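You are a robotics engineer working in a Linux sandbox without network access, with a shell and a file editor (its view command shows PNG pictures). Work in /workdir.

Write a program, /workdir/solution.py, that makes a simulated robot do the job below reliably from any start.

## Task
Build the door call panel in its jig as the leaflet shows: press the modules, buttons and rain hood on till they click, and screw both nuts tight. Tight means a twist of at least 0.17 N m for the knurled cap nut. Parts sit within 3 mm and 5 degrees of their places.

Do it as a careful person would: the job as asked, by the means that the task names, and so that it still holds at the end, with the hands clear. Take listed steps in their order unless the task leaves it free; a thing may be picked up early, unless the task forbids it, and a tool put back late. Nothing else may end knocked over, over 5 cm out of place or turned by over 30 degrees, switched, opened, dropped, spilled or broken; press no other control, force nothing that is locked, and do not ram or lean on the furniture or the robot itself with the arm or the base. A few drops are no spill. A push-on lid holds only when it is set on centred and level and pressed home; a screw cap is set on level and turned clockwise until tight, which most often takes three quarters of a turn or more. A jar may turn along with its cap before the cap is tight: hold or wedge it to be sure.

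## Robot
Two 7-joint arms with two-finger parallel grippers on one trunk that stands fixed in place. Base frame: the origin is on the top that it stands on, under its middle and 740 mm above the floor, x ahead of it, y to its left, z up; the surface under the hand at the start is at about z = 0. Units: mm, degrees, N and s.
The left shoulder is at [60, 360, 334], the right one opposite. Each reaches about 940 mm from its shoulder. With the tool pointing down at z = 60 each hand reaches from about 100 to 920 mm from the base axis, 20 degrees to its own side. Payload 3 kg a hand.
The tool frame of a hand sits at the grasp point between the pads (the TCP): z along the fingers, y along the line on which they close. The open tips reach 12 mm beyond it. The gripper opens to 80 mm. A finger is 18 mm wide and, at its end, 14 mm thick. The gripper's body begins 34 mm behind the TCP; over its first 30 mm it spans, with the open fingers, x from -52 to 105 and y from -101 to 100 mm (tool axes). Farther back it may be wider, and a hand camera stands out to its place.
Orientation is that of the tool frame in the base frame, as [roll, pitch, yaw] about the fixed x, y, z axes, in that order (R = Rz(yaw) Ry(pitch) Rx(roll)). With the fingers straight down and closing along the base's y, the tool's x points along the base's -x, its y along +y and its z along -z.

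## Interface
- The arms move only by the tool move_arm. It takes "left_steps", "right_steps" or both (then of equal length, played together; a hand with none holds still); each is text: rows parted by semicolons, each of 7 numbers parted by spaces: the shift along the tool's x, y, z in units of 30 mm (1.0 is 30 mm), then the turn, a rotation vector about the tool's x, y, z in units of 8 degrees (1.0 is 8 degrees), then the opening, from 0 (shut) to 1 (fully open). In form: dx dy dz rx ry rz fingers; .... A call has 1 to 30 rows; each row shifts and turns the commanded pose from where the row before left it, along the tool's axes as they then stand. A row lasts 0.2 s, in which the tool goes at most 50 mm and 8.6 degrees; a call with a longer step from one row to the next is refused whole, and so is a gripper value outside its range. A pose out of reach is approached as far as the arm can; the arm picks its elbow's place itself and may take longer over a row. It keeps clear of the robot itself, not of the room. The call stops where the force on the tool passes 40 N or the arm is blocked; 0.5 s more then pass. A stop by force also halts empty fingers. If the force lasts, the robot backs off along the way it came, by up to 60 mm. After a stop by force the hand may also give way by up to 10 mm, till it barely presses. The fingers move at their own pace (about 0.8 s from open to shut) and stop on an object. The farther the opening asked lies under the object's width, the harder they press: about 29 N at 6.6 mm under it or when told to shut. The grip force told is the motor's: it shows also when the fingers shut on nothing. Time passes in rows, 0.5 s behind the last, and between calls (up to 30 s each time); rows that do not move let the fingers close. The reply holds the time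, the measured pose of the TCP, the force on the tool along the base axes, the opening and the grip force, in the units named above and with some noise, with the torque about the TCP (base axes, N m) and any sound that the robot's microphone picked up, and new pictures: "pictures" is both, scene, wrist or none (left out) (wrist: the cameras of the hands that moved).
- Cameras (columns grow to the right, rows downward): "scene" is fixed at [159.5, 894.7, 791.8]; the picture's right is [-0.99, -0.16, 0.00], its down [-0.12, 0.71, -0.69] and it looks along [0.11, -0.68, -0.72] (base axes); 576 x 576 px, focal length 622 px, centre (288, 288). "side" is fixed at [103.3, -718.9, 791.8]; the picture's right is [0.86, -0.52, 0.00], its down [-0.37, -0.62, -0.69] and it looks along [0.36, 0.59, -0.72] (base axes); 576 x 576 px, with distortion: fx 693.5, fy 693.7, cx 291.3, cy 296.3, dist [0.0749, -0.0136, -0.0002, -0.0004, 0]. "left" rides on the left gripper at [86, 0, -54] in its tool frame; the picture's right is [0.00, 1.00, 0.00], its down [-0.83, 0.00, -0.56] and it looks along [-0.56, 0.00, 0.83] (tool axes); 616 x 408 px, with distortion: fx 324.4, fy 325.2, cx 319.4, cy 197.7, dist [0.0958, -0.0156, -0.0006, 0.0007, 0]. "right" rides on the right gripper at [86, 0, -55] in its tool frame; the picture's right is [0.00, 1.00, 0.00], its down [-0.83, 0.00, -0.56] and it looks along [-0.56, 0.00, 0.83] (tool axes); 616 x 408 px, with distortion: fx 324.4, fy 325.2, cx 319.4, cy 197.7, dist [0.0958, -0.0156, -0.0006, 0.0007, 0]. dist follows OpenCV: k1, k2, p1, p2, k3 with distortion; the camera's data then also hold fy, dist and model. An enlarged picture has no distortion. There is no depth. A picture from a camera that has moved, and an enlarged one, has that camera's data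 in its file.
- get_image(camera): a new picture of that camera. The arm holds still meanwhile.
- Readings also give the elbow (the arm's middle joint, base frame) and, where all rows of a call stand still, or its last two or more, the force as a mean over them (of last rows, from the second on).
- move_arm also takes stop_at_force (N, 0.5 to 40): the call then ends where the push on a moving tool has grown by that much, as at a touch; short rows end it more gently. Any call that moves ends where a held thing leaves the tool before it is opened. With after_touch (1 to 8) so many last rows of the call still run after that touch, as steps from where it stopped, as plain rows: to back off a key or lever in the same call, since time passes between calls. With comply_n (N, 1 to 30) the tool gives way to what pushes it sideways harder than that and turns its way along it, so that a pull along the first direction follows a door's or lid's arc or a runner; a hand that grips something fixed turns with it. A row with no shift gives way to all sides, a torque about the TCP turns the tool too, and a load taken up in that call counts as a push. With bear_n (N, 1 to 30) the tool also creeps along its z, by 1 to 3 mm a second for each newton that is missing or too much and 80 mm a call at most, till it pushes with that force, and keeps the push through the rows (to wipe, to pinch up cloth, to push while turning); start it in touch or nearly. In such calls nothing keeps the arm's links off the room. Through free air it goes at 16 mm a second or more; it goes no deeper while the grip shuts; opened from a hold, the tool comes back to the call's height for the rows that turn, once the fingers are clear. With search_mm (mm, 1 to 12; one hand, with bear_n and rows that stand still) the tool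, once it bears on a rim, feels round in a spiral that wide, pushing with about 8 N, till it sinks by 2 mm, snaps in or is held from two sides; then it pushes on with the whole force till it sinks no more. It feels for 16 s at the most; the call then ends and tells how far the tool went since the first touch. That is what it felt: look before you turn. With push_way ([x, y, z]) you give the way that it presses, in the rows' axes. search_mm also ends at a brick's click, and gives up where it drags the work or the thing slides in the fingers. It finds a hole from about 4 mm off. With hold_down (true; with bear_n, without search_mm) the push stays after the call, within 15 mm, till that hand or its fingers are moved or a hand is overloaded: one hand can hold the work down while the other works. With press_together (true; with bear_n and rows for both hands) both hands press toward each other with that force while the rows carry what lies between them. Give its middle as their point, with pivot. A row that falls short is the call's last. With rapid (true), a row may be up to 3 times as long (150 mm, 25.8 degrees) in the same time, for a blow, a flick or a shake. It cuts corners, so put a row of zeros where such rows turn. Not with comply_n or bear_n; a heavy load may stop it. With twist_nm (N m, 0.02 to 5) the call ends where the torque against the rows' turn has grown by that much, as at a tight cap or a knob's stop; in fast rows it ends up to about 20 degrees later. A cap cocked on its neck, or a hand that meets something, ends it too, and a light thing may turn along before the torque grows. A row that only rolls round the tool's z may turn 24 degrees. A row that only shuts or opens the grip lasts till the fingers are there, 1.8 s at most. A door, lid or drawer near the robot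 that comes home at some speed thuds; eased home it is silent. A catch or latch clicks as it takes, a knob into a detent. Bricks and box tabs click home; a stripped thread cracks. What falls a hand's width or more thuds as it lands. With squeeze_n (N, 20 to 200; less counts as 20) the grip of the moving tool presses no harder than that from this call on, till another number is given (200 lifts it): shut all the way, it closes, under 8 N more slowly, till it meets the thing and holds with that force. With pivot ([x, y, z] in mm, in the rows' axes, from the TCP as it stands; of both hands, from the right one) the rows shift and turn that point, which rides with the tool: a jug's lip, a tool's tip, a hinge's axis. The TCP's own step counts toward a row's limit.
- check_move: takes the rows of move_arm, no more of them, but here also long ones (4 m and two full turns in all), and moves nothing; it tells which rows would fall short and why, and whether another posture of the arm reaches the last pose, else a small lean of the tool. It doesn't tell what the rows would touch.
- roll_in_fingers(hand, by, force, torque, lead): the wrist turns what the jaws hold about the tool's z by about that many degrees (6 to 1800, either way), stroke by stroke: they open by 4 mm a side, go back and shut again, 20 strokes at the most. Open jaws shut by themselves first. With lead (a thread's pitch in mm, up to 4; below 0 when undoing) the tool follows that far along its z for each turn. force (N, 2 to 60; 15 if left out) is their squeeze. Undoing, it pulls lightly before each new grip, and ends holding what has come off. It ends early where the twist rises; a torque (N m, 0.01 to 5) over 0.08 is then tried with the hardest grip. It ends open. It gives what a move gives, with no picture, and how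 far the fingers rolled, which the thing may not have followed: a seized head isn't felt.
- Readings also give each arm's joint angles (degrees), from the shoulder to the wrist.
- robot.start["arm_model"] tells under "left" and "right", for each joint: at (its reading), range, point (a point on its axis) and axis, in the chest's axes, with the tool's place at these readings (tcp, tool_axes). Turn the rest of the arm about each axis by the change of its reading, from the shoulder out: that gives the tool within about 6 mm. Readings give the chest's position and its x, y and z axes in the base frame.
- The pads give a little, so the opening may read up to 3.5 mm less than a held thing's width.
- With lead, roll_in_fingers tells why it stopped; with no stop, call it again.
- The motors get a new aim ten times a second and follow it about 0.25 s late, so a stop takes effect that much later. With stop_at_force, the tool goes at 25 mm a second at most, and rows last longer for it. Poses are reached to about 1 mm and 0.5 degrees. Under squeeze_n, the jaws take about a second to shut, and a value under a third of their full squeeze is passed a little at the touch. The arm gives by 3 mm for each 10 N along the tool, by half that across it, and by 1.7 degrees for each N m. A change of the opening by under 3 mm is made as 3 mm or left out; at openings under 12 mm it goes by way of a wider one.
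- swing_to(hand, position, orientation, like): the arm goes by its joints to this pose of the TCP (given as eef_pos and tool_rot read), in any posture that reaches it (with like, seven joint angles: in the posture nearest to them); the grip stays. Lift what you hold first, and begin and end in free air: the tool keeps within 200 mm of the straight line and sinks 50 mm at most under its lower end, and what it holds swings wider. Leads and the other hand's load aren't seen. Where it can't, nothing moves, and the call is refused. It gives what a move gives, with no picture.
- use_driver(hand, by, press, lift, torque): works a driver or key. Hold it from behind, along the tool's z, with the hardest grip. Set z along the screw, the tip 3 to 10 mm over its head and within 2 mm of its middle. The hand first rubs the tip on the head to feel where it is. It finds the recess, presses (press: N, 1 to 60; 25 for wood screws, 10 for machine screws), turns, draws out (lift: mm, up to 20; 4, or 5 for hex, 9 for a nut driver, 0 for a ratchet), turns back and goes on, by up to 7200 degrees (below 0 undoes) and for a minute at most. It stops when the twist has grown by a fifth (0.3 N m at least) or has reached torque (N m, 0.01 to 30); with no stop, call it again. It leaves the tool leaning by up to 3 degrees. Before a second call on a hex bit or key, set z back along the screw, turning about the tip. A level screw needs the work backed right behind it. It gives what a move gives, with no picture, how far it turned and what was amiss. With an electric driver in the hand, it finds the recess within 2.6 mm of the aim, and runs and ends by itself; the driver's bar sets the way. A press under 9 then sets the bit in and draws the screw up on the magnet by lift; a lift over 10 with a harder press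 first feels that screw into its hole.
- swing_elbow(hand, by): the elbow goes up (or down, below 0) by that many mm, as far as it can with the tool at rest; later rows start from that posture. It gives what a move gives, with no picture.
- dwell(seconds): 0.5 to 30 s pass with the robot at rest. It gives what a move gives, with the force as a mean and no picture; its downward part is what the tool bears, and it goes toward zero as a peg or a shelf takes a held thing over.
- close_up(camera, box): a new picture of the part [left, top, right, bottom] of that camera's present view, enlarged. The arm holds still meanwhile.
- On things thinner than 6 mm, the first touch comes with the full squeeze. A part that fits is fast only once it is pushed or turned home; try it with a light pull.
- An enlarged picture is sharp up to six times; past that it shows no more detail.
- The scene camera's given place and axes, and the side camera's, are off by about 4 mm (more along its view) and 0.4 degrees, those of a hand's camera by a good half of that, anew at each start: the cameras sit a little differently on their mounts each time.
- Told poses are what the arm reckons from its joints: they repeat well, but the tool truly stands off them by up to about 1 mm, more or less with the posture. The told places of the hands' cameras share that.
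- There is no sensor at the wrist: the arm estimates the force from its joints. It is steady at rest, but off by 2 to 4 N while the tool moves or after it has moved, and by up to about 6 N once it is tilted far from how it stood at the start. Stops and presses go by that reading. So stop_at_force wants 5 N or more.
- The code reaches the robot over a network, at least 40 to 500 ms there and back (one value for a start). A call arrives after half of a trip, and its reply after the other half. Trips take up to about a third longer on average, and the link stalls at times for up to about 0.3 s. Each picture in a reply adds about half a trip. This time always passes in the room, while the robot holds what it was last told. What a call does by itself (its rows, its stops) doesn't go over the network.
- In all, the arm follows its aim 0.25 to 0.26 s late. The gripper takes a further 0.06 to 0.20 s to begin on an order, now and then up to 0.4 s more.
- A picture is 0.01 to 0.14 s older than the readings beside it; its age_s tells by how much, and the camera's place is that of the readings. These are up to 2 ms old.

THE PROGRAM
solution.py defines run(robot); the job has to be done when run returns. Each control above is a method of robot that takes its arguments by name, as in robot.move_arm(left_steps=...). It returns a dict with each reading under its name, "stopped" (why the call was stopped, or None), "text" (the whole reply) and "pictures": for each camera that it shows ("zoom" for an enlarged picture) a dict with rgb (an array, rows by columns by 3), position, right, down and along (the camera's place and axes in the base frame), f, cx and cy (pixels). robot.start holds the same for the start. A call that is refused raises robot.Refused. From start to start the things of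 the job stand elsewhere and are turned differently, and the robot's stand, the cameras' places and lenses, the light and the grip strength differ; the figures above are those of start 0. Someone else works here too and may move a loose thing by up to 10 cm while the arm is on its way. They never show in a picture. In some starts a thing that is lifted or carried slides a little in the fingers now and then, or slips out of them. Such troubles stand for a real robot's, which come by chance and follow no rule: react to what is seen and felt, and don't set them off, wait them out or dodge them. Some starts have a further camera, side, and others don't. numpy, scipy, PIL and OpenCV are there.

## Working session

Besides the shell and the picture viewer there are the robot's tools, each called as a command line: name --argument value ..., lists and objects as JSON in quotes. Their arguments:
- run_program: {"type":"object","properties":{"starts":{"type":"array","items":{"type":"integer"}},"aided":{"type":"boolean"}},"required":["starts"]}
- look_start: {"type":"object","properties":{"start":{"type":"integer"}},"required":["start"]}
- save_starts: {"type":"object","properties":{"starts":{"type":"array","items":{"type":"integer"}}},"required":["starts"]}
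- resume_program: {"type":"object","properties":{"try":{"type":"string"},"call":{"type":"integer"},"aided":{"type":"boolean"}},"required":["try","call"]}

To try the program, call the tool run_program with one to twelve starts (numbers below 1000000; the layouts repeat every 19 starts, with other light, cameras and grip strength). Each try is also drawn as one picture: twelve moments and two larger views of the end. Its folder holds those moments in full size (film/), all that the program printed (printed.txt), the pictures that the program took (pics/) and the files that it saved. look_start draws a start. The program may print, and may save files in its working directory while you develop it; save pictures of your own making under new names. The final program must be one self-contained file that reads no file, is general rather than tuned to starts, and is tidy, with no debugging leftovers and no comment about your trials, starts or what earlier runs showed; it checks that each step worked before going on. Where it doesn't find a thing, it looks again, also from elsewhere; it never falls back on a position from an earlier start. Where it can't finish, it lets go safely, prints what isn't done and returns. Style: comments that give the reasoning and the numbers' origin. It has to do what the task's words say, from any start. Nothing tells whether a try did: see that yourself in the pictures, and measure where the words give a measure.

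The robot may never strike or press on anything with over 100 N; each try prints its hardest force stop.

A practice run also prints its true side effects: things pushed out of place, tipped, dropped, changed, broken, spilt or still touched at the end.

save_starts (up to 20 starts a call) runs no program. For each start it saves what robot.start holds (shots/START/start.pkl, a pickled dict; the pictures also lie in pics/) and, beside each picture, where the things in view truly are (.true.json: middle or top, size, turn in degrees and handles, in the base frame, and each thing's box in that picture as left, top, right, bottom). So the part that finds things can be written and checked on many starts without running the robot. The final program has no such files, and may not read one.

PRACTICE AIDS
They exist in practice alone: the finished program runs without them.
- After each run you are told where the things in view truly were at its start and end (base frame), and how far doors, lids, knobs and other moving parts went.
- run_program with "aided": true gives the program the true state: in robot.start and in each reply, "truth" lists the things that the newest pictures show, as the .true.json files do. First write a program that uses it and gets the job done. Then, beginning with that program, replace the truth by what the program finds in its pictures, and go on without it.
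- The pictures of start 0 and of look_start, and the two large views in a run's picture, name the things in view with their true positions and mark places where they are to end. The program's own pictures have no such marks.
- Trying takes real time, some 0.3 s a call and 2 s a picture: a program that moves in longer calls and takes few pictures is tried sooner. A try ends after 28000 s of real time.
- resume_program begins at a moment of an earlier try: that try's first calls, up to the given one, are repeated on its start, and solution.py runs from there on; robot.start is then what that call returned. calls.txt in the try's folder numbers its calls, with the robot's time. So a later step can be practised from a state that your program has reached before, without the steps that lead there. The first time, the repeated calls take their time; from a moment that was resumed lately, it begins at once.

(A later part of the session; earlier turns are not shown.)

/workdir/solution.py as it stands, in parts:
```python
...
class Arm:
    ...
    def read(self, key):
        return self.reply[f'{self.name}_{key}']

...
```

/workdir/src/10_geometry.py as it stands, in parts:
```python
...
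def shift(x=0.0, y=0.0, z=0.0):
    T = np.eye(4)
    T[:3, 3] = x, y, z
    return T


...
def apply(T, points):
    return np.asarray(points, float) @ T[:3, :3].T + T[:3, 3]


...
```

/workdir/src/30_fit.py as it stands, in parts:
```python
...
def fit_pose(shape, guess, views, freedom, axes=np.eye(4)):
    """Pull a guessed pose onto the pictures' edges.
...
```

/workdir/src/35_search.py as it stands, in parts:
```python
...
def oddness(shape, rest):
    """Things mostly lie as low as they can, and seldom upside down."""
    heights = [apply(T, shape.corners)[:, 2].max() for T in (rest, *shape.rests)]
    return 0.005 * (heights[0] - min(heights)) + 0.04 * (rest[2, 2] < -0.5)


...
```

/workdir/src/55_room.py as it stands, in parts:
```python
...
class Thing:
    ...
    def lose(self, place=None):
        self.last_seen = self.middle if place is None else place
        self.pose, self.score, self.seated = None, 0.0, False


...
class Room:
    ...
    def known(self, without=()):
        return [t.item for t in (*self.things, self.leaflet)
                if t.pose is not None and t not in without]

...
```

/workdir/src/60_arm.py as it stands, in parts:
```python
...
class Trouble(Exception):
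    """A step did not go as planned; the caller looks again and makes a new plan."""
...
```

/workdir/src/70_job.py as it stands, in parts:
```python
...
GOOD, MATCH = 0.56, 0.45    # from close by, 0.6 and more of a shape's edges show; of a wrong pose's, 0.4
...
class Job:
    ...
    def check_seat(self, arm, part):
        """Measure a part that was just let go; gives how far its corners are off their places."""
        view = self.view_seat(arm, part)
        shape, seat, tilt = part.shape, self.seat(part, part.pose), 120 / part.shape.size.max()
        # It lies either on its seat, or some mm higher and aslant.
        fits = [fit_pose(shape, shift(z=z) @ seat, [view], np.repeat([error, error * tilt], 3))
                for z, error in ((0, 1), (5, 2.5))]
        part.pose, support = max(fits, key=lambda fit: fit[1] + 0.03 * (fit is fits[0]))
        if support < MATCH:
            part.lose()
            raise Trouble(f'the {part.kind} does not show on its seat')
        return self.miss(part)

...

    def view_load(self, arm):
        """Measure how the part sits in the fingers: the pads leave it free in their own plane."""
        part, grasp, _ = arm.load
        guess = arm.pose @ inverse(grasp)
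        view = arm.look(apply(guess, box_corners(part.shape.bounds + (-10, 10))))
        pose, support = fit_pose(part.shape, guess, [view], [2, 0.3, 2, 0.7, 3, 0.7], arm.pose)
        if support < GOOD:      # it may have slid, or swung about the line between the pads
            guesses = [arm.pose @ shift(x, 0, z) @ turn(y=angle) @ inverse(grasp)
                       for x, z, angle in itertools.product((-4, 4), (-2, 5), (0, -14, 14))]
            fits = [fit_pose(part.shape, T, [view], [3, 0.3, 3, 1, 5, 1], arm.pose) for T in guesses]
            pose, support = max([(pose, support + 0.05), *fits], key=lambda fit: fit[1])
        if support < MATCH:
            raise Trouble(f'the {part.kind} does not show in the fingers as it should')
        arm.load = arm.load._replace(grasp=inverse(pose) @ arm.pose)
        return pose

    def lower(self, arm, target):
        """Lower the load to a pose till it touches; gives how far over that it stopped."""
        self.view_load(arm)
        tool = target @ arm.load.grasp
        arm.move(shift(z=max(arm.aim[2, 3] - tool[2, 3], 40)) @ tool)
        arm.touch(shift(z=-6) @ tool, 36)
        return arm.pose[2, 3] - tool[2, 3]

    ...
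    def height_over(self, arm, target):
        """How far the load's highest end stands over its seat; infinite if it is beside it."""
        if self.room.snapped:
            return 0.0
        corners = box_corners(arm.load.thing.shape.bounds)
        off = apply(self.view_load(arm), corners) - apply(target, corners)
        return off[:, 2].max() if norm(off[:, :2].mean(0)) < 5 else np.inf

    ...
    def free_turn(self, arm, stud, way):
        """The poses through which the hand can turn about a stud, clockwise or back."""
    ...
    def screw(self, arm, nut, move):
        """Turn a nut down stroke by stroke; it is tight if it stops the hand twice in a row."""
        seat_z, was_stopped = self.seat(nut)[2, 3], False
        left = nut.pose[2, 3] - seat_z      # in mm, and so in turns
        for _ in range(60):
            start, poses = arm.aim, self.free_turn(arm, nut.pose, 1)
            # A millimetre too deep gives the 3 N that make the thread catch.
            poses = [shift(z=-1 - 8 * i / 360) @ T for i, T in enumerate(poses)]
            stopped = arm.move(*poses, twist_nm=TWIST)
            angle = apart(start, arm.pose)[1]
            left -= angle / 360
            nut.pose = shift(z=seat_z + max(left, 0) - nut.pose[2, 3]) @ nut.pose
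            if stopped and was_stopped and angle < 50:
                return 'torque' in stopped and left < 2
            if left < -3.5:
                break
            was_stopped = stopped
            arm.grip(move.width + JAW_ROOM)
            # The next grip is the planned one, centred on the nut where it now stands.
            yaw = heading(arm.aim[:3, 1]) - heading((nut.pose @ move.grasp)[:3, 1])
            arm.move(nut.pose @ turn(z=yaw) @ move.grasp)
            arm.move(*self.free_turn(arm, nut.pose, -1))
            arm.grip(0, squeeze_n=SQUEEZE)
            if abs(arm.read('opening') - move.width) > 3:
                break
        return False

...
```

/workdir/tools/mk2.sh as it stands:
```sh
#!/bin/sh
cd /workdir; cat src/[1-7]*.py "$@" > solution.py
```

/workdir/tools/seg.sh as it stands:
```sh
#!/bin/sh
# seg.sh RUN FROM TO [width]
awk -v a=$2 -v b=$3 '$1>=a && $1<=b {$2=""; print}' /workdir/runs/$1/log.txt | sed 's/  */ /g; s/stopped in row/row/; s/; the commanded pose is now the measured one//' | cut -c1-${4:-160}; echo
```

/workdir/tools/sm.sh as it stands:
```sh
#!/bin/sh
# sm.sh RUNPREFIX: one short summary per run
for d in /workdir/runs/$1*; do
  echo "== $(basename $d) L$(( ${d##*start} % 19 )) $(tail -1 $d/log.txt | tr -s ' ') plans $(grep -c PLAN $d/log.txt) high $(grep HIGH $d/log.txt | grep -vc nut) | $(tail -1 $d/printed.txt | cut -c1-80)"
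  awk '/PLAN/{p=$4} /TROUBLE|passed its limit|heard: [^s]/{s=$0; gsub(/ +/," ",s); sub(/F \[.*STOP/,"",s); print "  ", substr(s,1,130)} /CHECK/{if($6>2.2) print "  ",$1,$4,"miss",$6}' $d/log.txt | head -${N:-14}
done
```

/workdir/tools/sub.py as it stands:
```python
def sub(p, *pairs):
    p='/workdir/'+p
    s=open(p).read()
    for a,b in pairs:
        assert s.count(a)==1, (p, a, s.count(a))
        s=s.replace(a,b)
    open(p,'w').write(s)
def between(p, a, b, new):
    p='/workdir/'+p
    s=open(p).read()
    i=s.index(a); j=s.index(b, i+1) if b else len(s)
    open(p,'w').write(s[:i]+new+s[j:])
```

View /tmp/m.png

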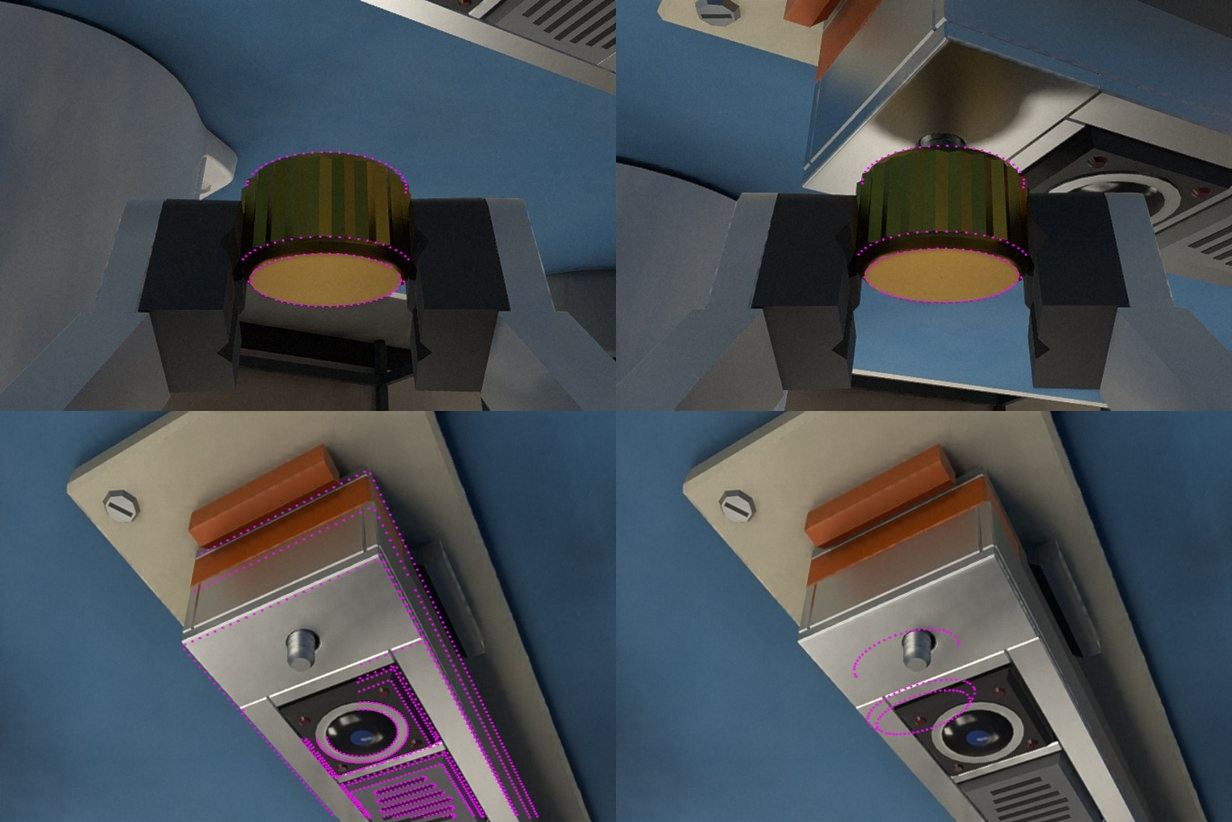

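```bash
cd /workdir/tools && cat > /tmp/e.py <<'E'
from sub import *
sub('src/70_job.py',
('''        if support < MATCH:
            part.lose()
            raise Trouble(f'the {part.kind} is not where it was')''',
'''        # In poor light a true pose may show less, so each new search lowers the bar.
        if support < max(GOOD - 0.04 * part.searches, MATCH):
            part.lose()
            raise Trouble(f'the {part.kind} is not where it was')'''),
('''    def view_load(self, arm):
        """Measure how the part sits in the fingers: the pads leave it free in their own plane."""''',
'''    def view_load(self, arm, slide):
        """Measure how the part sits between the pads, along which it may have slid so many mm."""'''),
('''        pose, support = fit_pose(part.shape, guess, [view], [2, 0.3, 2, 0.7, 3, 0.7], arm.pose)
        if support < GOOD:      # it may have slid, or swung about the line between the pads
''',
'''        view.blockers += self.room.known()
        freedom = [slide, 0.3, slide, 0.7, 3, 0.7]
        pose, support = fit_pose(part.shape, guess, [view], freedom, arm.pose)
        if support < GOOD:      # it may have slid further, or swung about the line between the pads
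'''),
('''(pose, support + 0.05), *fits]''','''(pose, support + 0.1), *fits]'''),
('''        self.view_load(arm)
        tool = target''','''        self.view_load(arm, 2)
        tool = target'''),
('''apply(self.view_load(arm), corners)''','''apply(self.view_load(arm, 0.8), corners)'''),
('''        for _ in range(60):
            start, poses = arm.aim, self.free_turn(arm, nut.pose, 1)
            # A millimetre too deep gives the 3 N that make the thread catch.
            poses = [shift(z=-1 - 8 * i / 360) @ T for i, T in enumerate(poses)]''',
'''        # Each mm too deep gives a push of 3 N; the first stroke needs one to make the thread catch.
        for depth in [2.2] + [1] * 60:
            start, poses = arm.aim, self.free_turn(arm, nut.pose, 1)
            poses = [shift(z=-depth - 8 * i / 360) @ T for i, T in enumerate(poses)]'''),
)
sub('src/35_search.py',('0.04 * (rest[2, 2] < -0.5)','0.1 * (rest[2, 2] < -0.5)'))
E
python3 - < /tmp/e.py; cd ..; python3 tools/res.py 046_start4022:1261:one 046_start4024:1474:one; grep "PLAN hood" runs/046_start4022/log.txt | head -3 | cut -c1-150;  grep "PLAN hood" runs/046_start4024/log.txt | head -3 | cut -c1-150
```

```text
046_start4022 time 1947.8 resume at 1261 ['1261 1947.9 s close_up\n', '1262 1949.5 s move_arm\n']
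046_start4024 time 2235.8 resume at 1474 ['1474 2235.9 s close_up\n', '1475 2237.4 s move_arm\n']
1212 1872.2 PLAN hood cpu 146 right cost 6.4 w 3 lean -30/-30 G -26.0 10.1 39.9 180.0 30.0 90.0 -> seat
1261 1947.8 PLAN hood cpu 147 right cost 5.9 w 42 lean -30/-30 G 0.9 3.5 51.4 180.0 30.0 36.0 -> seat
1275 1966.2 PLAN hood cpu 148 right cost 7.8 w 42 lean -30/-30 G 0.9 3.5 51.4 180.0 30.0 36.0 -> seat
1390 2070.7 PLAN hood cpu 168 left cost 8.6 w 55 lean 0/0 G -6.8 0.0 27.0 180.0 0.0 180.0 -> 350.0 120.0 0.0 0.0 0.0 0.0
1424 2145.0 PLAN hood cpu 192 right cost 7.2 w 3 lean -30/-30 G -26.0 10.1 39.9 180.0 30.0 90.0 -> seat
1474 2235.8 PLAN hood cpu 193 right cost 5.7 w 42 lean -30/-30 G 0.9 3.5 51.4 180.0 30.0 36.0 -> seat
```

resume_program --try "046_start4022" --call 1261

```text
start 4022: the program ran to its end; ended at 1971 s after 13 calls; force stops 1, the hardest at 40 N; side effects: none; picture: runs/047_start4022/film.png
truly, at the start (base frame, mm): panel backplate middle [309.0, 254.0, 21.0], turned -90.0 degrees; long bus board middle [252.0, 504.0, 9.0], turned -172.0 degrees; panel fascia middle [393.0, 213.0, 10.0], turned -87.0 degrees; camera module middle [271.0, -162.0, 13.0], turned -72.0 degrees; speaker module middle [286.0, -98.0, 13.0], turned -179.0 degrees; red flat button middle [322.0, -229.0, 9.0], turned -152.0 degrees; yellow flat button middle [489.0, -200.0, 9.0], turned 63.0 degrees; green flat button middle [242.0, -36.0, 9.0], turned 94.0 degrees; blue flat button middle [307.0, 14.0, 9.0], turned -26.0 degrees; reader module middle [439.0, -278.0, 13.0], turned 25.0 degrees; knurled cap nut middle [218.0, -174.0, 7.0], turned -149.0 degrees; knurled cap nut middle [524.0, -66.0, 7.0], turned -148.0 degrees; rain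 hood middle [369.0, -143.0, 17.0], turned -88.0 degrees; leaflet middle [605.0, 205.0, 133.0], turned -91.0 degrees; sealed screw tub middle [646.0, -300.0, 32.0], turned -86.0 degrees; wire reel middle [636.0, -410.0, 24.0], turned -83.0 degrees
truly, at the end (base frame, mm): panel backplate middle [206.0, 200.0, 31.0], turned -90.0 degrees; long bus board middle [205.0, 199.0, 29.0], turned -90.0 degrees; panel fascia middle [206.0, 199.0, 36.0], turned -90.0 degrees; camera module middle [205.0, 297.0, 35.0], turned -89.0 degrees; speaker module middle [205.0, 259.0, 35.0], turned -90.0 degrees; red flat button middle [205.0, 207.0, 35.0], turned 90.0 degrees; yellow flat button middle [205.0, 185.0, 35.0], turned -90.0 degrees; green flat button middle [205.0, 163.0, 35.0], turned 90.0 degrees; blue flat button middle [205.0, 141.0, 35.0], turned 90.0 degrees; reader module middle [205.0, 106.0, 35.0], turned -90.0 degrees; knurled cap nut middle [205.0, 71.0, 52.0], turned -2.0 degrees; knurled cap nut middle [206.0, 329.0, 52.0], turned -50.0 degrees; rain hood middle [205.0, 317.0, 54.0], turned -89.0 degrees; leaflet middle [605.0, 205.0, 133.0], turned -91.0 degrees
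```

```bash
cd /workdir && cut -c1-200 runs/047_start4022/log.txt
```

```text
1261    0.0 PLAN hood cpu 9 right cost 8.7 w 56 lean -32/-32 G 3.6 11.0 42.5 -166.2 29.3 54.8 -> seat
1267 1960.6   fit reach hood sup 0.78 by [-0.05 0.23 0.04 -0.01 0.64 -0.32] 205.4 316.7 38.1 -0.1 0.2 -90.5
1271 1969.8     press r z 70.6 F [-4.2, -7.8, 28.7] M [0.15, 0.33, -0.1] o 64.4 2.6  heard: snap
1272 1971.2 END (one)
```

```bash
cd /workdir && tools/mk2.sh tools/dbg.py && python3 -c "import ast;ast.parse(open('solution.py').read())"
```

```text
(no output)
```

run_program --starts '[4029,4034,4037,4039,4040,4041,4042,4043,4044,4046,4060,4062]'

```text
start 4029: the program ran to its end; ended at 2076 s after 1076 calls; force stops 1, the hardest at 48 N; side effects: none; picture: runs/048_start4029/film.png
truly, at the start (base frame, mm): panel backplate middle [339.0, 197.0, 21.0], turned -95.0 degrees; long bus board middle [246.0, 518.0, 9.0], turned -19.0 degrees; panel fascia middle [460.0, 156.0, 10.0], turned 97.0 degrees; camera module middle [120.0, -23.0, 13.0], turned 123.0 degrees; speaker module middle [339.0, -88.0, 13.0], turned 51.0 degrees; red flat button middle [372.0, -188.0, 9.0], turned -35.0 degrees; yellow flat button middle [92.0, -154.0, 9.0], turned -126.0 degrees; green flat button middle [485.0, -287.0, 9.0], turned -26.0 degrees; blue flat button middle [305.0, -252.0, 9.0], turned -57.0 degrees; reader module middle [238.0, -162.0, 13.0], turned -54.0 degrees; knurled cap nut middle [238.0, -37.0, 7.0], turned 98.0 degrees; knurled cap nut middle [280.0, -95.0, 7.0], turned 159.0 degrees; rain hood middle [455.0, -220.0, 17.0], turned 174.0 degrees; leaflet middle [642.0, 131.0, 133.0], turned -98.0 degrees; sealed screw tub middle [696.0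, -350.0, 32.0], turned -86.0 degrees; wire reel middle [686.0, -460.0, 24.0], turned -83.0 degrees
truly, at the end (base frame, mm): panel backplate middle [256.0, 149.0, 31.0], turned -90.0 degrees; long bus board middle [256.0, 150.0, 29.0], turned -90.0 degrees; panel fascia middle [256.0, 150.0, 36.0], turned -90.0 degrees; camera module middle [257.0, 248.0, 35.0], turned 90.0 degrees; speaker module middle [257.0, 210.0, 35.0], turned -90.0 degrees; red flat button middle [256.0, 158.0, 35.0], turned -90.0 degrees; yellow flat button middle [256.0, 136.0, 35.0], turned -90.0 degrees; green flat button middle [256.0, 114.0, 35.0], turned 90.0 degrees; blue flat button middle [256.0, 92.0, 35.0], turned -90.0 degrees; reader module middle [256.0, 57.0, 35.0], turned -90.0 degrees; knurled cap nut middle [256.0, 278.0, 52.0], turned -46.0 degrees; knurled cap nut middle [256.0, 20.0, 52.0], turned -169.0 degrees; rain hood middle [256.0, 267.0, 54.0], turned -90.0 degrees
The panel is built.

start 4034: the program ran to its end; ended at 1560 s after 946 calls; force stops 1, the hardest at 40 N; side effects: none; picture: runs/048_start4034/film.png
truly, at the start (base frame, mm): panel backplate middle [344.0, 181.0, 21.0], turned -88.0 degrees; long bus board middle [357.0, 591.0, 9.0], turned 127.0 degrees; panel fascia middle [439.0, 266.0, 10.0], turned 87.0 degrees; camera module middle [300.0, -125.0, 13.0], turned 167.0 degrees; speaker module middle [400.0, -5.0, 13.0], turned -120.0 degrees; red flat button middle [246.0, -73.0, 9.0], turned 115.0 degrees; yellow flat button middle [304.0, -58.0, 9.0], turned -18.0 degrees; green flat button middle [368.0, -145.0, 9.0], turned 98.0 degrees; blue flat button middle [493.0, -303.0, 9.0], turned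 34.0 degrees; reader module middle [187.0, -62.0, 13.0], turned 76.0 degrees; knurled cap nut middle [374.0, -213.0, 7.0], turned -174.0 degrees; knurled cap nut middle [454.0, 47.0, 7.0], turned 1.0 degrees; rain hood middle [450.0, -201.0, 17.0], turned 116.0 degrees; leaflet middle [655.0, 157.0, 133.0], turned -83.0 degrees; sealed screw tub middle [696.0, -350.0, 32.0], turned -86.0 degrees; wire reel middle [686.0, -460.0, 24.0], turned -83.0 degrees
truly, at the end (base frame, mm): panel backplate middle [256.0, 149.0, 31.0], turned -90.0 degrees; long bus board middle [256.0, 149.0, 29.0], turned -90.0 degrees; panel fascia middle [256.0, 149.0, 36.0], turned -90.0 degrees; camera module middle [255.0, 247.0, 35.0], turned 91.0 degrees; speaker module middle [256.0, 209.0, 35.0], turned -90.0 degrees; red flat button middle [256.0, 157.0, 35.0], turned -90.0 degrees; yellow flat button middle [256.0, 135.0, 35.0], turned -90.0 degrees; green flat button middle [256.0, 113.0, 35.0], turned 90.0 degrees; blue flat button middle [256.0, 91.0, 35.0], turned -90.0 degrees; reader module middle [257.0, 56.0, 35.0], turned 90.0 degrees; knurled cap nut middle [257.0, 20.0, 52.0], turned -68.0 degrees; knurled cap nut middle [255.0, 278.0, 52.0], turned -88.0 degrees; rain hood middle [256.0, 267.0, 54.0], turned -90.0 degrees
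The panel is built.

start 4037: the program ran to its end; ended at 2078 s after 1154 calls; force stops 0; side effects: none; picture: runs/048_start4037/film.png
truly, at the start (base frame, mm): panel backplate middle [346.0, 123.0, 21.0], turned -93.0 degrees; long bus board middle [365.0, 414.0, 9.0], turned 4.0 degrees; panel fascia middle [436.0, 92.0, 10.0], turned -95.0 degrees; camera module middle [188.0, -112.0, 13.0], turned -124.0 degrees; speaker module middle [282.0, -123.0, 13.0], turned 99.0 degrees; red flat button middle [163.0, 120.0, 9.0], turned 141.0 degrees; yellow flat button middle [334.0, -329.0, 9.0], turned 43.0 degrees; green flat button middle [186.0, 11.0, 9.0], turned -43.0 degrees; blue flat button middle [212.0, -242.0, 9.0], turned -92.0 degrees; reader module middle [329.0, -185.0, 13.0], turned -169.0 degrees; knurled cap nut middle [432.0, -127.0, 7.0], turned 157.0 degrees; knurled cap nut middle [47.0, -91.0, 7.0], turned 42.0 degrees; rain hood middle [423.0, -245.0, 17.0], turned 84.0 degrees; leaflet middle [612.0, 171.0, 133.0], turned -88.0 degrees; wire reel middle [686.0, -460.0, 24.0], turned -83.0 degrees; sealed screw tub middle [696.0, -350.0, 32.0], turned -86.0 degrees
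truly, at the end (base frame, mm): panel backplate middle [256.0, 149.0, 31.0], turned -90.0 degrees; long bus board middle [256.0, 149.0, 29.0], turned -90.0 degrees; panel fascia middle [256.0, 149.0, 36.0], turned -90.0 degrees; camera module middle [256.0, 247.0, 35.0], turned 90.0 degrees; speaker module middle [256.0, 209.0, 35.0], turned 90.0 degrees; red flat button middle [256.0, 157.0, 35.0], turned 90.0 degrees; yellow flat button middle [256.0, 135.0, 35.0], turned -90.0 degrees; green flat button middle [256.0, 113.0, 35.0], turned -90.0 degrees; blue flat button middle [256.0, 91.0, 35.0], turned -90.0 degrees; reader module middle [256.0, 56.0, 35.0], turned 90.0 degrees; knurled cap nut middle [256.0, 20.0, 52.0], turned -63.0 degrees; knurled cap nut middle [256.0, 278.0, 52.0], turned -127.0 degrees; rain hood middle [256.0, 267.0, 54.0], turned -90.0 degrees
The panel is built.

start 4039: the program ran to its end; ended at 2585 s after 1400 calls; force stops 0; side effects: none; picture: runs/048_start4039/film.png
truly, at the start (base frame, mm): panel backplate middle [354.0, 289.0, 21.0], turned -81.0 degrees; long bus board middle [347.0, 644.0, 9.0], turned 122.0 degrees; panel fascia middle [458.0, 318.0, 10.0], turned -86.0 degrees; camera module middle [119.0, -60.0, 13.0], turned 154.0 degrees; speaker module middle [220.0, -208.0, 13.0], turned 130.0 degrees; red flat button middle [544.0, -138.0, 9.0], turned 0.0 degrees; yellow flat button middle [378.0, -25.0, 9.0], turned 23.0 degrees; green flat button middle [173.0, 6.0, 9.0], turned -91.0 degrees; blue flat button middle [383.0, 41.0, 9.0], turned -20.0 degrees; reader module middle [462.0, -12.0, 13.0], turned 5.0 degrees; knurled cap nut middle [316.0, 94.0, 7.0], turned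 108.0 degrees; knurled cap nut middle [477.0, -212.0, 7.0], turned -102.0 degrees; rain hood middle [322.0, -179.0, 17.0], turned -154.0 degrees; leaflet middle [645.0, 235.0, 133.0], turned -94.0 degrees; sealed screw tub middle [696.0, -250.0, 32.0], turned -86.0 degrees; wire reel middle [686.0, -360.0, 24.0], turned -83.0 degrees
truly, at the end (base frame, mm): panel backplate middle [256.0, 250.0, 31.0], turned -90.0 degrees; long bus board middle [256.0, 250.0, 29.0], turned -90.0 degrees; panel fascia middle [256.0, 249.0, 36.0], turned -90.0 degrees; camera module middle [256.0, 348.0, 35.0], turned -90.0 degrees; speaker module middle [256.0, 310.0, 35.0], turned 90.0 degrees; red flat button middle [256.0, 258.0, 35.0], turned -90.0 degrees; yellow flat button middle [256.0, 236.0, 35.0], turned 90.0 degrees; green flat button middle [256.0, 214.0, 35.0], turned -91.0 degrees; blue flat button middle [256.0, 192.0, 35.0], turned -89.0 degrees; reader module middle [256.0, 157.0, 35.0], turned 90.0 degrees; knurled cap nut middle [256.0, 379.0, 52.0], turned -22.0 degrees; knurled cap nut middle [256.0, 121.0, 52.0], turned -144.0 degrees; rain hood middle [256.0, 367.0, 54.0], turned -89.0 degrees
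The panel is built.

start 4040: the program ran to its end; ended at 1783 s after 1119 calls; force stops 2, the hardest at 42 N; side effects: none; picture: runs/048_start4040/film.png
truly, at the start (base frame, mm): panel backplate middle [344.0, 217.0, 21.0], turned -85.0 degrees; long bus board middle [434.0, 500.0, 9.0], turned 159.0 degrees; panel fascia middle [484.0, 178.0, 10.0], turned -79.0 degrees; camera module middle [134.0, 57.0, 13.0], turned -91.0 degrees; speaker module middle [261.0, 2.0, 13.0], turned 32.0 degrees; red flat button middle [336.0, -157.0, 9.0], turned -85.0 degrees; yellow flat button middle [455.0, -99.0, 9.0], turned 154.0 degrees; green flat button middle [56.0, 112.0, 9.0], turned -89.0 degrees; blue flat button middle [373.0, -74.0, 9.0], turned 64.0 degrees; reader module middle [367.0, -11.0, 13.0], turned 72.0 degrees; knurled cap nut middle [197.0, -137.0, 7.0], turned 161.0 degrees; knurled cap nut middle [467.0, -4.0, 7.0], turned -24.0 degrees; rain hood middle [591.0, -170.0, 17.0], turned 177.0 degrees; leaflet middle [665.0, 200.0, 133.0], turned -91.0 degrees; sealed screw tub middle [696.0, -300.0, 32.0], turned -86.0 degrees; wire reel middle [686.0, -410.0, 24.0], turned -83.0 degrees
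truly, at the end (base frame, mm): panel backplate middle [256.0, 200.0, 31.0], turned -90.0 degrees; long bus board middle [257.0, 200.0, 29.0], turned -90.0 degrees; panel fascia middle [257.0, 201.0, 36.0], turned -90.0 degrees; camera module middle [257.0, 298.0, 35.0], turned 90.0 degrees; speaker module middle [257.0, 260.0, 35.0], turned 90.0 degrees; red flat button middle [257.0, 208.0, 35.0], turned 90.0 degrees; yellow flat button middle [256.0, 186.0, 35.0], turned 90.0 degrees; green flat button middle [256.0, 164.0, 35.0], turned -90.0 degrees; blue flat button middle [256.0, 142.0, 35.0], turned 89.0 degrees; reader module middle [256.0, 107.0, 35.0], turned 90.0 degrees; knurled cap nut middle [255.0, 71.0, 52.0], turned -144.0 degrees; knurled cap nut middle [257.0, 329.0, 52.0], turned 15.0 degrees; rain hood middle [257.0, 318.0, 54.0], turned -90.0 degrees
The panel is built.

start 4041: the program ran to its end; ended at 2039 s after 1222 calls; force stops 0; side effects: none; picture: runs/048_start4041/film.png
truly, at the start (base frame, mm): panel backplate middle [310.0, 254.0, 21.0], turned -90.0 degrees; long bus board middle [252.0, 504.0, 9.0], turned -172.0 degrees; panel fascia middle [393.0, 213.0, 10.0], turned -87.0 degrees; camera module middle [271.0, -162.0, 13.0], turned -72.0 degrees; speaker module middle [286.0, -99.0, 13.0], turned -179.0 degrees; red flat button middle [322.0, -229.0, 9.0], turned -152.0 degrees; yellow flat button middle [489.0, -201.0, 9.0], turned 63.0 degrees; green flat button middle [242.0, -37.0, 9.0], turned 94.0 degrees; blue flat button middle [307.0, 14.0, 9.0], turned -26.0 degrees; reader module middle [439.0, -278.0, 13.0], turned 25.0 degrees; knurled cap nut middle [218.0, -174.0, 7.0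], turned -149.0 degrees; knurled cap nut middle [524.0, -66.0, 7.0], turned -148.0 degrees; rain hood middle [369.0, -143.0, 17.0], turned -88.0 degrees; leaflet middle [606.0, 205.0, 133.0], turned -91.0 degrees; sealed screw tub middle [646.0, -300.0, 32.0], turned -86.0 degrees; wire reel middle [636.0, -410.0, 24.0], turned -83.0 degrees
truly, at the end (base frame, mm): panel backplate middle [206.0, 200.0, 31.0], turned -90.0 degrees; long bus board middle [205.0, 200.0, 29.0], turned -90.0 degrees; panel fascia middle [205.0, 200.0, 36.0], turned -90.0 degrees; camera module middle [205.0, 298.0, 35.0], turned 90.0 degrees; speaker module middle [205.0, 260.0, 35.0], turned 90.0 degrees; red flat button middle [205.0, 208.0, 35.0], turned -90.0 degrees; yellow flat button middle [205.0, 186.0, 35.0], turned -90.0 degrees; green flat button middle [205.0, 164.0, 35.0], turned 90.0 degrees; blue flat button middle [205.0, 142.0, 35.0], turned 90.0 degrees; reader module middle [205.0, 107.0, 35.0], turned 90.0 degrees; knurled cap nut middle [206.0, 71.0, 52.0], turned -39.0 degrees; knurled cap nut middle [206.0, 329.0, 52.0], turned -69.0 degrees; rain hood middle [206.0, 318.0, 54.0], turned -90.0 degrees
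The panel is built.

start 4042: the program ran to its end; ended at 1856 s after 1223 calls; force stops 1, the hardest at 40 N; side effects: none; picture: runs/048_start4042/film.png
truly, at the start (base frame, mm): panel backplate middle [354.0, 266.0, 21.0], turned -91.0 degrees; long bus board middle [389.0, 636.0, 9.0], turned 93.0 degrees; panel fascia middle [451.0, 274.0, 10.0], turned -94.0 degrees; camera module middle [470.0, 48.0, 13.0], turned -66.0 degrees; speaker module middle [519.0, -56.0, 13.0], turned 95.0 degrees; red flat button middle [427.0, 0.0, 9.0], turned 91.0 degrees; yellow flat button middle [330.0, -12.0, 9.0], turned -102.0 degrees; green flat button middle [209.0, -7.0, 9.0], turned 171.0 degrees; blue flat button middle [212.0, -156.0, 9.0], turned 104.0 degrees; reader module middle [337.0, -179.0, 13.0], turned 28.0 degrees; knurled cap nut middle [523.0, -143.0, 7.0], turned -18.0 degrees; knurled cap nut middle [349.0, -99.0, 7.0], turned -106.0 degrees; rain hood middle [177.0, -229.0, 17.0], turned 65.0 degrees; leaflet middle [658.0, 133.0, 133.0], turned -88.0 degrees; sealed screw tub middle [696.0, -250.0, 32.0], turned -86.0 degrees; wire reel middle [686.0, -360.0, 24.0], turned -83.0 degrees
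truly, at the end (base frame, mm): panel backplate middle [257.0, 250.0, 31.0], turned -90.0 degrees; long bus board middle [256.0, 251.0, 29.0], turned -90.0 degrees; panel fascia middle [256.0, 251.0, 36.0], turned -90.0 degrees; camera module middle [256.0, 349.0, 35.0], turned 91.0 degrees; speaker module middle [256.0, 311.0, 35.0], turned -90.0 degrees; red flat button middle [256.0, 259.0, 35.0], turned 90.0 degrees; yellow flat button middle [256.0, 237.0, 35.0], turned -90.0 degrees; green flat button middle [256.0, 215.0, 35.0], turned -90.0 degrees; blue flat button middle [256.0, 193.0, 35.0], turned 90.0 degrees; reader module middle [256.0, 158.0, 35.0], turned -90.0 degrees; knurled cap nut middle [257.0, 379.0, 52.0], turned 49.0 degrees; knurled cap nut middle [257.0, 121.0, 52.0], turned -29.0 degrees; rain hood middle [256.0, 369.0, 54.0], turned -89.0 degrees
The panel is built.

start 4043: the program ran to its end; ended at 2263 s after 1366 calls; force stops 0; side effects: none; picture: runs/048_start4043/film.png
truly, at the start (base frame, mm): panel backplate middle [298.0, 273.0, 21.0], turned -83.0 degrees; long bus board middle [317.0, 520.0, 9.0], turned 156.0 degrees; panel fascia middle [422.0, 209.0, 10.0], turned -92.0 degrees; camera module middle [544.0, -79.0, 13.0], turned -178.0 degrees; speaker module middle [338.0, -226.0, 13.0], turned 142.0 degrees; red flat button middle [159.0, -58.0, 9.0], turned -134.0 degrees; yellow flat button middle [121.0, -7.0, 9.0], turned -92.0 degrees; green flat button middle [151.0, -213.0, 9.0], turned -87.0 degrees; blue flat button middle [424.0, -117.0, 9.0], turned 4.0 degrees; reader module middle [230.0, -127.0, 13.0], turned 55.0 degrees; knurled cap nut middle [373.0, -119.0,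 7.0], turned 77.0 degrees; knurled cap nut middle [387.0, -40.0, 7.0], turned 130.0 degrees; rain hood middle [291.0, 31.0, 17.0], turned 34.0 degrees; leaflet middle [612.0, 274.0, 133.0], turned -93.0 degrees; sealed screw tub middle [646.0, -300.0, 32.0], turned -86.0 degrees; wire reel middle [636.0, -410.0, 24.0], turned -83.0 degrees
truly, at the end (base frame, mm): panel backplate middle [206.0, 199.0, 31.0], turned -90.0 degrees; long bus board middle [206.0, 199.0, 29.0], turned -90.0 degrees; panel fascia middle [206.0, 199.0, 36.0], turned -90.0 degrees; camera module middle [206.0, 297.0, 35.0], turned -90.0 degrees; speaker module middle [206.0, 259.0, 35.0], turned 90.0 degrees; red flat button middle [206.0, 207.0, 35.0], turned 90.0 degrees; yellow flat button middle [206.0, 185.0, 35.0], turned 90.0 degrees; green flat button middle [206.0, 163.0, 35.0], turned -90.0 degrees; blue flat button middle [206.0, 141.0, 35.0], turned -90.0 degrees; reader module middle [206.0, 106.0, 35.0], turned 90.0 degrees; knurled cap nut middle [206.0, 70.0, 52.0], turned -64.0 degrees; knurled cap nut middle [205.0, 328.0, 52.0], turned 121.0 degrees; rain hood middle [206.0, 317.0, 54.0], turned -89.0 degrees
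The panel is built.

start 4044: the program ran to its end; ended at 2481 s after 1452 calls; force stops 0; side effects: none; picture: runs/048_start4044/film.png
truly, at the start (base frame, mm): panel backplate middle [361.0, 207.0, 21.0], turned -95.0 degrees; long bus board middle [346.0, 639.0, 9.0], turned 23.0 degrees; panel fascia middle [441.0, 260.0, 10.0], turned -89.0 degrees; camera module middle [257.0, 7.0, 13.0], turned 180.0 degrees; speaker module middle [197.0, -206.0, 13.0], turned -96.0 degrees; red flat button middle [496.0, 256.0, 9.0], turned 7.0 degrees; yellow flat button middle [299.0, -148.0, 9.0], turned -168.0 degrees; green flat button middle [498.0, 136.0, 9.0], turned 106.0 degrees; blue flat button middle [106.0, 17.0, 9.0], turned -38.0 degrees; reader module middle [107.0, -139.0, 13.0], turned 99.0 degrees; knurled cap nut middle [495.0, -97.0, 7.0], turned -178.0 degrees; knurled cap nut middle [388.0, -137.0, 7.0], turned 128.0 degrees; rain hood middle [427.0, 5.0, 17.0], turned -45.0 degrees; leaflet middle [635.0, 253.0, 133.0], turned -91.0 degrees; sealed screw tub middle [696.0, -250.0, 32.0], turned -86.0 degrees; wire reel middle [686.0, -360.0, 24.0], turned -83.0 degrees
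truly, at the end (base frame, mm): panel backplate middle [257.0, 250.0, 31.0], turned -90.0 degrees; long bus board middle [257.0, 251.0, 29.0], turned -90.0 degrees; panel fascia middle [257.0, 251.0, 36.0], turned -90.0 degrees; camera module middle [257.0, 349.0, 35.0], turned 91.0 degrees; speaker module middle [257.0, 311.0, 35.0], turned 90.0 degrees; red flat button middle [257.0, 259.0, 35.0], turned 90.0 degrees; yellow flat button middle [257.0, 237.0, 35.0], turned -90.0 degrees; green flat button middle [257.0, 215.0, 35.0], turned 90.0 degrees; blue flat button middle [257.0, 193.0, 35.0], turned -90.0 degrees; reader module middle [257.0, 158.0, 35.0], turned 90.0 degrees; knurled cap nut middle [257.0, 379.0, 52.0], turned 86.0 degrees; knurled cap nut middle [257.0, 121.0, 52.0], turned 12.0 degrees; rain hood middle [257.0, 369.0, 55.0], turned -89.0 degrees
The panel is built.

start 4046: the program ran to its end; ended at 1452 s after 915 calls; force stops 0; side effects: none; picture: runs/048_start4046/film.png
truly, at the start (base frame, mm): panel backplate middle [345.0, 41.0, 21.0], turned -96.0 degrees; long bus board middle [322.0, 329.0, 9.0], turned -51.0 degrees; panel fascia middle [456.0, 91.0, 10.0], turned -89.0 degrees; camera module middle [460.0, -260.0, 13.0], turned 108.0 degrees; speaker module middle [363.0, -207.0, 13.0], turned 60.0 degrees; red flat button middle [487.0, -194.0, 9.0], turned -22.0 degrees; yellow flat button middle [432.0, -330.0, 9.0], turned 47.0 degrees; green flat button middle [173.0, -79.0, 9.0], turned 138.0 degrees; blue flat button middle [431.0, -190.0, 9.0], turned 97.0 degrees; reader module middle [489.0, -110.0, 13.0], turned 141.0 degrees; knurled cap nut middle [279.0, -226.0, 7.0],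 turned -1.0 degrees; knurled cap nut middle [359.0, -431.0, 7.0], turned 85.0 degrees; rain hood middle [70.0, -211.0, 17.0], turned 42.0 degrees; leaflet middle [666.0, 24.0, 133.0], turned -93.0 degrees; sealed screw tub middle [696.0, -450.0, 32.0], turned -86.0 degrees; wire reel middle [686.0, -560.0, 24.0], turned -83.0 degrees
truly, at the end (base frame, mm): panel backplate middle [257.0, 49.0, 31.0], turned -90.0 degrees; long bus board middle [257.0, 50.0, 29.0], turned -90.0 degrees; panel fascia middle [257.0, 50.0, 36.0], turned -90.0 degrees; camera module middle [257.0, 148.0, 35.0], turned 90.0 degrees; speaker module middle [257.0, 110.0, 35.0], turned 90.0 degrees; red flat button middle [257.0, 58.0, 35.0], turned -90.0 degrees; yellow flat button middle [257.0, 36.0, 35.0], turned -90.0 degrees; green flat button middle [257.0, 14.0, 35.0], turned 90.0 degrees; blue flat button middle [257.0, -8.0, 35.0], turned -90.0 degrees; reader module middle [257.0, -43.0, 35.0], turned -90.0 degrees; knurled cap nut middle [257.0, -80.0, 52.0], turned 159.0 degrees; knurled cap nut middle [257.0, 178.0, 52.0], turned 132.0 degrees; rain hood middle [257.0, 168.0, 54.0], turned -90.0 degrees
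The panel is built.

start 4060: the program ran to its end; ended at 2162 s after 1428 calls; force stops 0; side effects: none; picture: runs/048_start4060/film.png
truly, at the start (base frame, mm): panel backplate middle [309.0, 254.0, 21.0], turned -90.0 degrees; long bus board middle [252.0, 504.0, 9.0], turned -172.0 degrees; panel fascia middle [393.0, 213.0, 10.0], turned -87.0 degrees; camera module middle [271.0, -162.0, 13.0], turned -72.0 degrees; speaker module middle [286.0, -98.0, 13.0], turned -179.0 degrees; red flat button middle [322.0, -229.0, 9.0], turned -152.0 degrees; yellow flat button middle [489.0, -200.0, 9.0], turned 63.0 degrees; green flat button middle [242.0, -36.0, 9.0], turned 94.0 degrees; blue flat button middle [307.0, 14.0, 9.0], turned -26.0 degrees; reader module middle [439.0, -278.0, 13.0], turned 25.0 degrees; knurled cap nut middle [218.0, -174.0, 7.0], turned -149.0 degrees; knurled cap nut middle [524.0, -66.0, 7.0], turned -148.0 degrees; rain hood middle [369.0, -143.0, 17.0], turned -88.0 degrees; leaflet middle [605.0, 205.0, 133.0], turned -91.0 degrees; sealed screw tub middle [646.0, -300.0, 32.0], turned -86.0 degrees; wire reel middle [636.0, -410.0, 24.0], turned -83.0 degrees
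truly, at the end (base frame, mm): panel backplate middle [206.0, 200.0, 31.0], turned -90.0 degrees; long bus board middle [206.0, 200.0, 29.0], turned -90.0 degrees; panel fascia middle [206.0, 200.0, 36.0], turned -90.0 degrees; camera module middle [206.0, 298.0, 35.0], turned 91.0 degrees; speaker module middle [206.0, 260.0, 35.0], turned -90.0 degrees; red flat button middle [206.0, 208.0, 35.0], turned 90.0 degrees; yellow flat button middle [206.0, 186.0, 35.0], turned -90.0 degrees; green flat button middle [206.0, 164.0, 35.0], turned 90.0 degrees; blue flat button middle [205.0, 142.0, 35.0], turned -90.0 degrees; reader module middle [205.0, 107.0, 35.0], turned 90.0 degrees; knurled cap nut middle [205.0, 71.0, 52.0], turned -13.0 degrees; knurled cap nut middle [206.0, 329.0, 52.0], turned -55.0 degrees; rain hood middle [206.0, 317.0, 54.0], turned -89.0 degrees
The panel is built.

start 4062: the program ran to its end; ended at 2945 s after 1597 calls; force stops 1, the hardest at 45 N; side effects: none; picture: runs/048_start4062/film.png
truly, at the start (base frame, mm): panel backplate middle [298.0, 273.0, 21.0], turned -83.0 degrees; long bus board middle [317.0, 520.0, 9.0], turned 156.0 degrees; panel fascia middle [422.0, 209.0, 10.0], turned -92.0 degrees; camera module middle [544.0, -79.0, 13.0], turned -178.0 degrees; speaker module middle [338.0, -226.0, 13.0], turned 142.0 degrees; red flat button middle [159.0, -58.0, 9.0], turned -134.0 degrees; yellow flat button middle [121.0, -7.0, 9.0], turned -92.0 degrees; green flat button middle [152.0, -213.0, 9.0], turned -87.0 degrees; blue flat button middle [424.0, -117.0, 9.0], turned 4.0 degrees; reader module middle [230.0, -126.0, 13.0], turned 55.0 degrees; knurled cap nut middle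 [373.0, -119.0, 7.0], turned 77.0 degrees; knurled cap nut middle [387.0, -40.0, 7.0], turned 130.0 degrees; rain hood middle [291.0, 31.0, 17.0], turned 34.0 degrees; leaflet middle [612.0, 274.0, 133.0], turned -93.0 degrees; sealed screw tub middle [646.0, -300.0, 32.0], turned -86.0 degrees; wire reel middle [636.0, -410.0, 24.0], turned -83.0 degrees
truly, at the end (base frame, mm): panel backplate middle [206.0, 200.0, 31.0], turned -90.0 degrees; long bus board middle [206.0, 200.0, 29.0], turned -90.0 degrees; panel fascia middle [206.0, 200.0, 36.0], turned -90.0 degrees; camera module middle [206.0, 298.0, 35.0], turned -89.0 degrees; speaker module middle [206.0, 260.0, 35.0], turned 89.0 degrees; red flat button middle [206.0, 208.0, 35.0], turned 90.0 degrees; yellow flat button middle [206.0, 186.0, 35.0], turned -90.0 degrees; green flat button middle [206.0, 164.0, 35.0], turned -90.0 degrees; blue flat button middle [206.0, 142.0, 35.0], turned -90.0 degrees; reader module middle [205.0, 107.0, 35.0], turned 90.0 degrees; knurled cap nut middle [206.0, 71.0, 52.0], turned 17.0 degrees; knurled cap nut middle [206.0, 329.0, 52.0], turned 167.0 degrees; rain hood middle [206.0, 317.0, 54.0], turned -90.0 degrees
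The panel is built.
```

```bash
cd /workdir && tools/sm.sh 048; a=$(grep "PLAN hood" runs/048_start4044/log.txt | head -1 | awk '{print $1}'); tools/seg.sh 048_start4044 $a 9999 170
```

```text
== 048_start4029 L1 1076 2076.1 END cpu 90 plans 21 high 6 | The panel is built.
    200 351.2 TROUBLE the camera is not where it was
    487 912.6 press r z 40.6  heard: snap stopped in row 11 (right hand): the force on the tool passed its limit at 48 N (the reading
== 048_start4034 L6  946 1560.2 END cpu 60 plans 19 high 6 | The panel is built.
    188 272.2 TROUBLE the camera does not go onto its seat
    521 826.1 press r z 45.9  heard: snap stopped in row 9 (right hand): the force on the tool passed its limit at 40 N (the readings
== 048_start4037 L9 1154 2078.0 END cpu 146 plans 24 high 7 | The panel is built.
    113 166.3 TROUBLE the board slipped out of the fingers
    570 980.5 TROUBLE the blue is not where it was
== 048_start4039 L11 1400 2584.5 END cpu 210 plans 28 high 13 | The panel is built.
    208 361.5 TROUBLE the nut is not where it was
    286 512.6 TROUBLE the camera is not home yet
    417 761.9 TROUBLE the speaker does not go onto its seat
   479 speaker miss 2.9
    479 890.0 TROUBLE the speaker is not home yet
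    492 907.1 TROUBLE the speaker is not where it was
   1372 2524.0 TROUBLE the hood is not home yet
== 048_start4040 L12 1119 1782.7 END cpu 91 plans 22 high 7 | The panel is built.
    213 304.1 TROUBLE the camera does not go onto its seat
    577 910.7 press r z 40.7  heard: snap stopped in row 11 (right hand): the force on the tool passed its limit at 42 N (the reading
    631 1002.9 press r z 41.2  heard: snap stopped in row 11 (right hand): the force on the tool passed its limit at 40 N (the readin
   1094 1736.6 TROUBLE the hood is not home yet
== 048_start4041 L13 1222 2039.0 END cpu 154 plans 22 high 5 | The panel is built.
   199 board miss 2.5
    288 485.1 TROUBLE the camera does not go onto its seat
   1195 1987.6 TROUBLE the hood is not home yet
== 048_start4042 L14 1223 1855.5 END cpu 109 plans 27 high 6 | The panel is built.
    202 285.4 TROUBLE the fingers did not close on the camera as planned
    215 302.1 TROUBLE the camera is not where it was
    257 357.7 TROUBLE the camera is not home yet
    385 560.0 TROUBLE the speaker does not go onto its seat
   1184 1787.2 TROUBLE the hood is not home yet
   1195 1812.9 rock r z 67.9  stopped in row 8 (right hand): the force on the tool passed its limit at 40 N (the readings are from af
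   1198 hood miss 3.6
   1198 1815.3 TROUBLE the hood is not home yet
== 048_start4043 L15 1366 2262.9 END cpu 196 plans 28 high 4 | The panel is built.
    224 340.4 TROUBLE the camera does not go onto its seat
    289 434.0 TROUBLE the camera is not home yet
    329 498.2 TROUBLE the speaker slipped out of the fingers
   1340 2212.6 TROUBLE the hood is not home yet
== 048_start4044 L16 1452 2481.3 END cpu 140 plans 31 high 6 | The panel is built.
    167 275.9 TROUBLE the board slipped out of the fingers
    233 376.6 TROUBLE the camera does not go onto its seat
    281 455.8 TROUBLE the camera is not home yet
   296 camera miss 2.4
    296 481.1 TROUBLE the camera is not home yet
   328 camera miss 2.3
    328 536.9 TROUBLE the camera is not home yet
    604 1019.8 TROUBLE the fingers did not close on the yellow as planned
    617 1038.5 TROUBLE the yellow is not where it was
    911 1534.3 TROUBLE the fascia slipped out of the fingers
    985 1665.2 TROUBLE the fascia slipped out of the fingers
   1425 2429.0 TROUBLE the hood is not home yet
   1436 2456.7 rise r z 121.1 F [0.3, 0.1, -0.1] M [-0.05, 0.0, -0.19] o 64.0 0.1 heard: pop
== 048_start4046 L18  915 1452.4 END cpu 80 plans 18 high 5 | The panel is built.
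== 048_start4060 L13 1428 2162.4 END cpu 190 plans 27 high 4 | The panel is built.
    178 238.8 travel r z 150.2  heard: thud stopped (right hand): the held thing left the tool; the commanded pose is now the measure
    178 238.8 TROUBLE the board slipped out of the fingers
    249 336.9 TROUBLE the camera slipped out of the fingers
    288 410.8 TROUBLE the camera slipped out of the fingers
    395 588.1 TROUBLE the camera does not go onto its seat
    437 648.9 TROUBLE the camera is not home yet
   1401 2114.2 TROUBLE the hood is not home yet
== 048_start4062 L15 1597 2944.8 END cpu 271 plans 33 high 4 | The panel is built.
    117 190.3 TROUBLE the board slipped out of the fingers
    241 401.5 TROUBLE the camera does not go onto its seat
    306 505.0 TROUBLE the camera is not home yet
    388 680.8 TROUBLE the red slipped out of the fingers
    726 1332.6 TROUBLE the green slipped out of the fingers
    834 1524.9 TROUBLE the blue slipped out of the fingers
    888 1614.8 TROUBLE the blue slipped out of the fingers
    942 1705.2 press l z 45.6  heard: snap stopped in row 8 (left hand): the force on the tool passed its limit at 45 N (the readings
   1033 1870.2 TROUBLE the nut slipped out of the fingers
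   1127 2078.1 TROUBLE the nut slipped out of the fingers
   1570 2889.7 TROUBLE the hood is not home yet
1394 fit view_seat panel sup 0.71 by [0.17 -0.46 0.46 -0.00 0.00 -0.03] 256.5 250.5 10.5 -0.0 -0.0 -89.7
1394 fit check_seat nut sup 0.60 by [-0.62 0.34 -0.14 1.11 -0.26 -0.00] 256.5 121.4 45.8 1.1 0.3 -29.7
1394 fit check_seat nut sup 0.61 by [-0.15 1.35 -3.87 1.80 -1.24 0.52] 257.0 122.4 47.1 2.2 -0.2 -29.2
1394 CHECK nut miss 0.8 [-0.34 -0.62 -0.14 0.26 1.11 -0.00]
1394 PLAN hood cpu 131 right cost 5.6 w 3 lean -15/-15 G -2.6 26.0 38.8 180.0 15.0 0.0 -> seat
1400 fit view_seat panel sup 0.60 by [0.30 -0.11 0.48 0.01 0.01 0.40] 256.8 250.4 10.5 -0.0 0.0 -89.3
1406 fit reach hood sup 0.75 by [0.59 -1.43 0.01 -0.01 0.04 -0.02] 395.4 9.9 0.3 -0.1 0.0 -41.1
1410 grip r z 39.2 F [-0.5, 1.7, 3.0] M [-0.33, -0.23, -0.03] o 2.0 35.2
1416 fit view_load hood sup 0.73 by [0.84 -0.07 0.05 -0.50 -0.29 -0.06]
1419 lower 1.35
1421 fit view_load hood sup 0.77 by [-0.04 0.37 -0.43 -0.58 0.10 0.23]
1421 down hood mean [0.12 0.55 1.75] max 2.1
1425 fit view_seat panel sup 0.61 by [0.17 0.05 0.44 0.01 0.00 0.06] 257.0 250.4 10.4 -0.0 0.0 -89.3
1425 fit check_seat hood sup 0.79 by [0.29 1.06 1.34 0.75 -0.29 -0.13] 255.8 369.0 38.3 0.3 0.8 -89.4
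1425 fit check_seat hood sup 0.79 by [0.39 0.94 -3.53 0.68 -0.45 -0.18] 255.9 368.9 38.4 0.5 0.7 -89.5
1425 CHECK hood miss 2.1 [-1.06 0.29 1.34 0.29 0.75 -0.13]
1425 TROUBLE the hood is not home yet
1425 PLAN hood cpu 139 right cost 5.6 w 56 lean -20/-20 G 2.0 -5.8 46.5 -165.5 14.5 135.7 -> seat
1431 fit reach hood sup 0.78 by [0.11 -0.13 0.09 -0.51 -1.04 0.39] 255.7 368.9 38.4 -0.2 -0.3 -89.0
1435 press r z 70.0 F [-7.5, -4.7, 18.7] M [-0.56, -0.53, -0.36] o 64.4 0.9 heard: snap
1436 rise r z 121.1 F [0.3, 0.1, -0.1] M [-0.05, 0.0, -0.19] o 64.0 0.1 heard: pop
1452 END cpu 140
```

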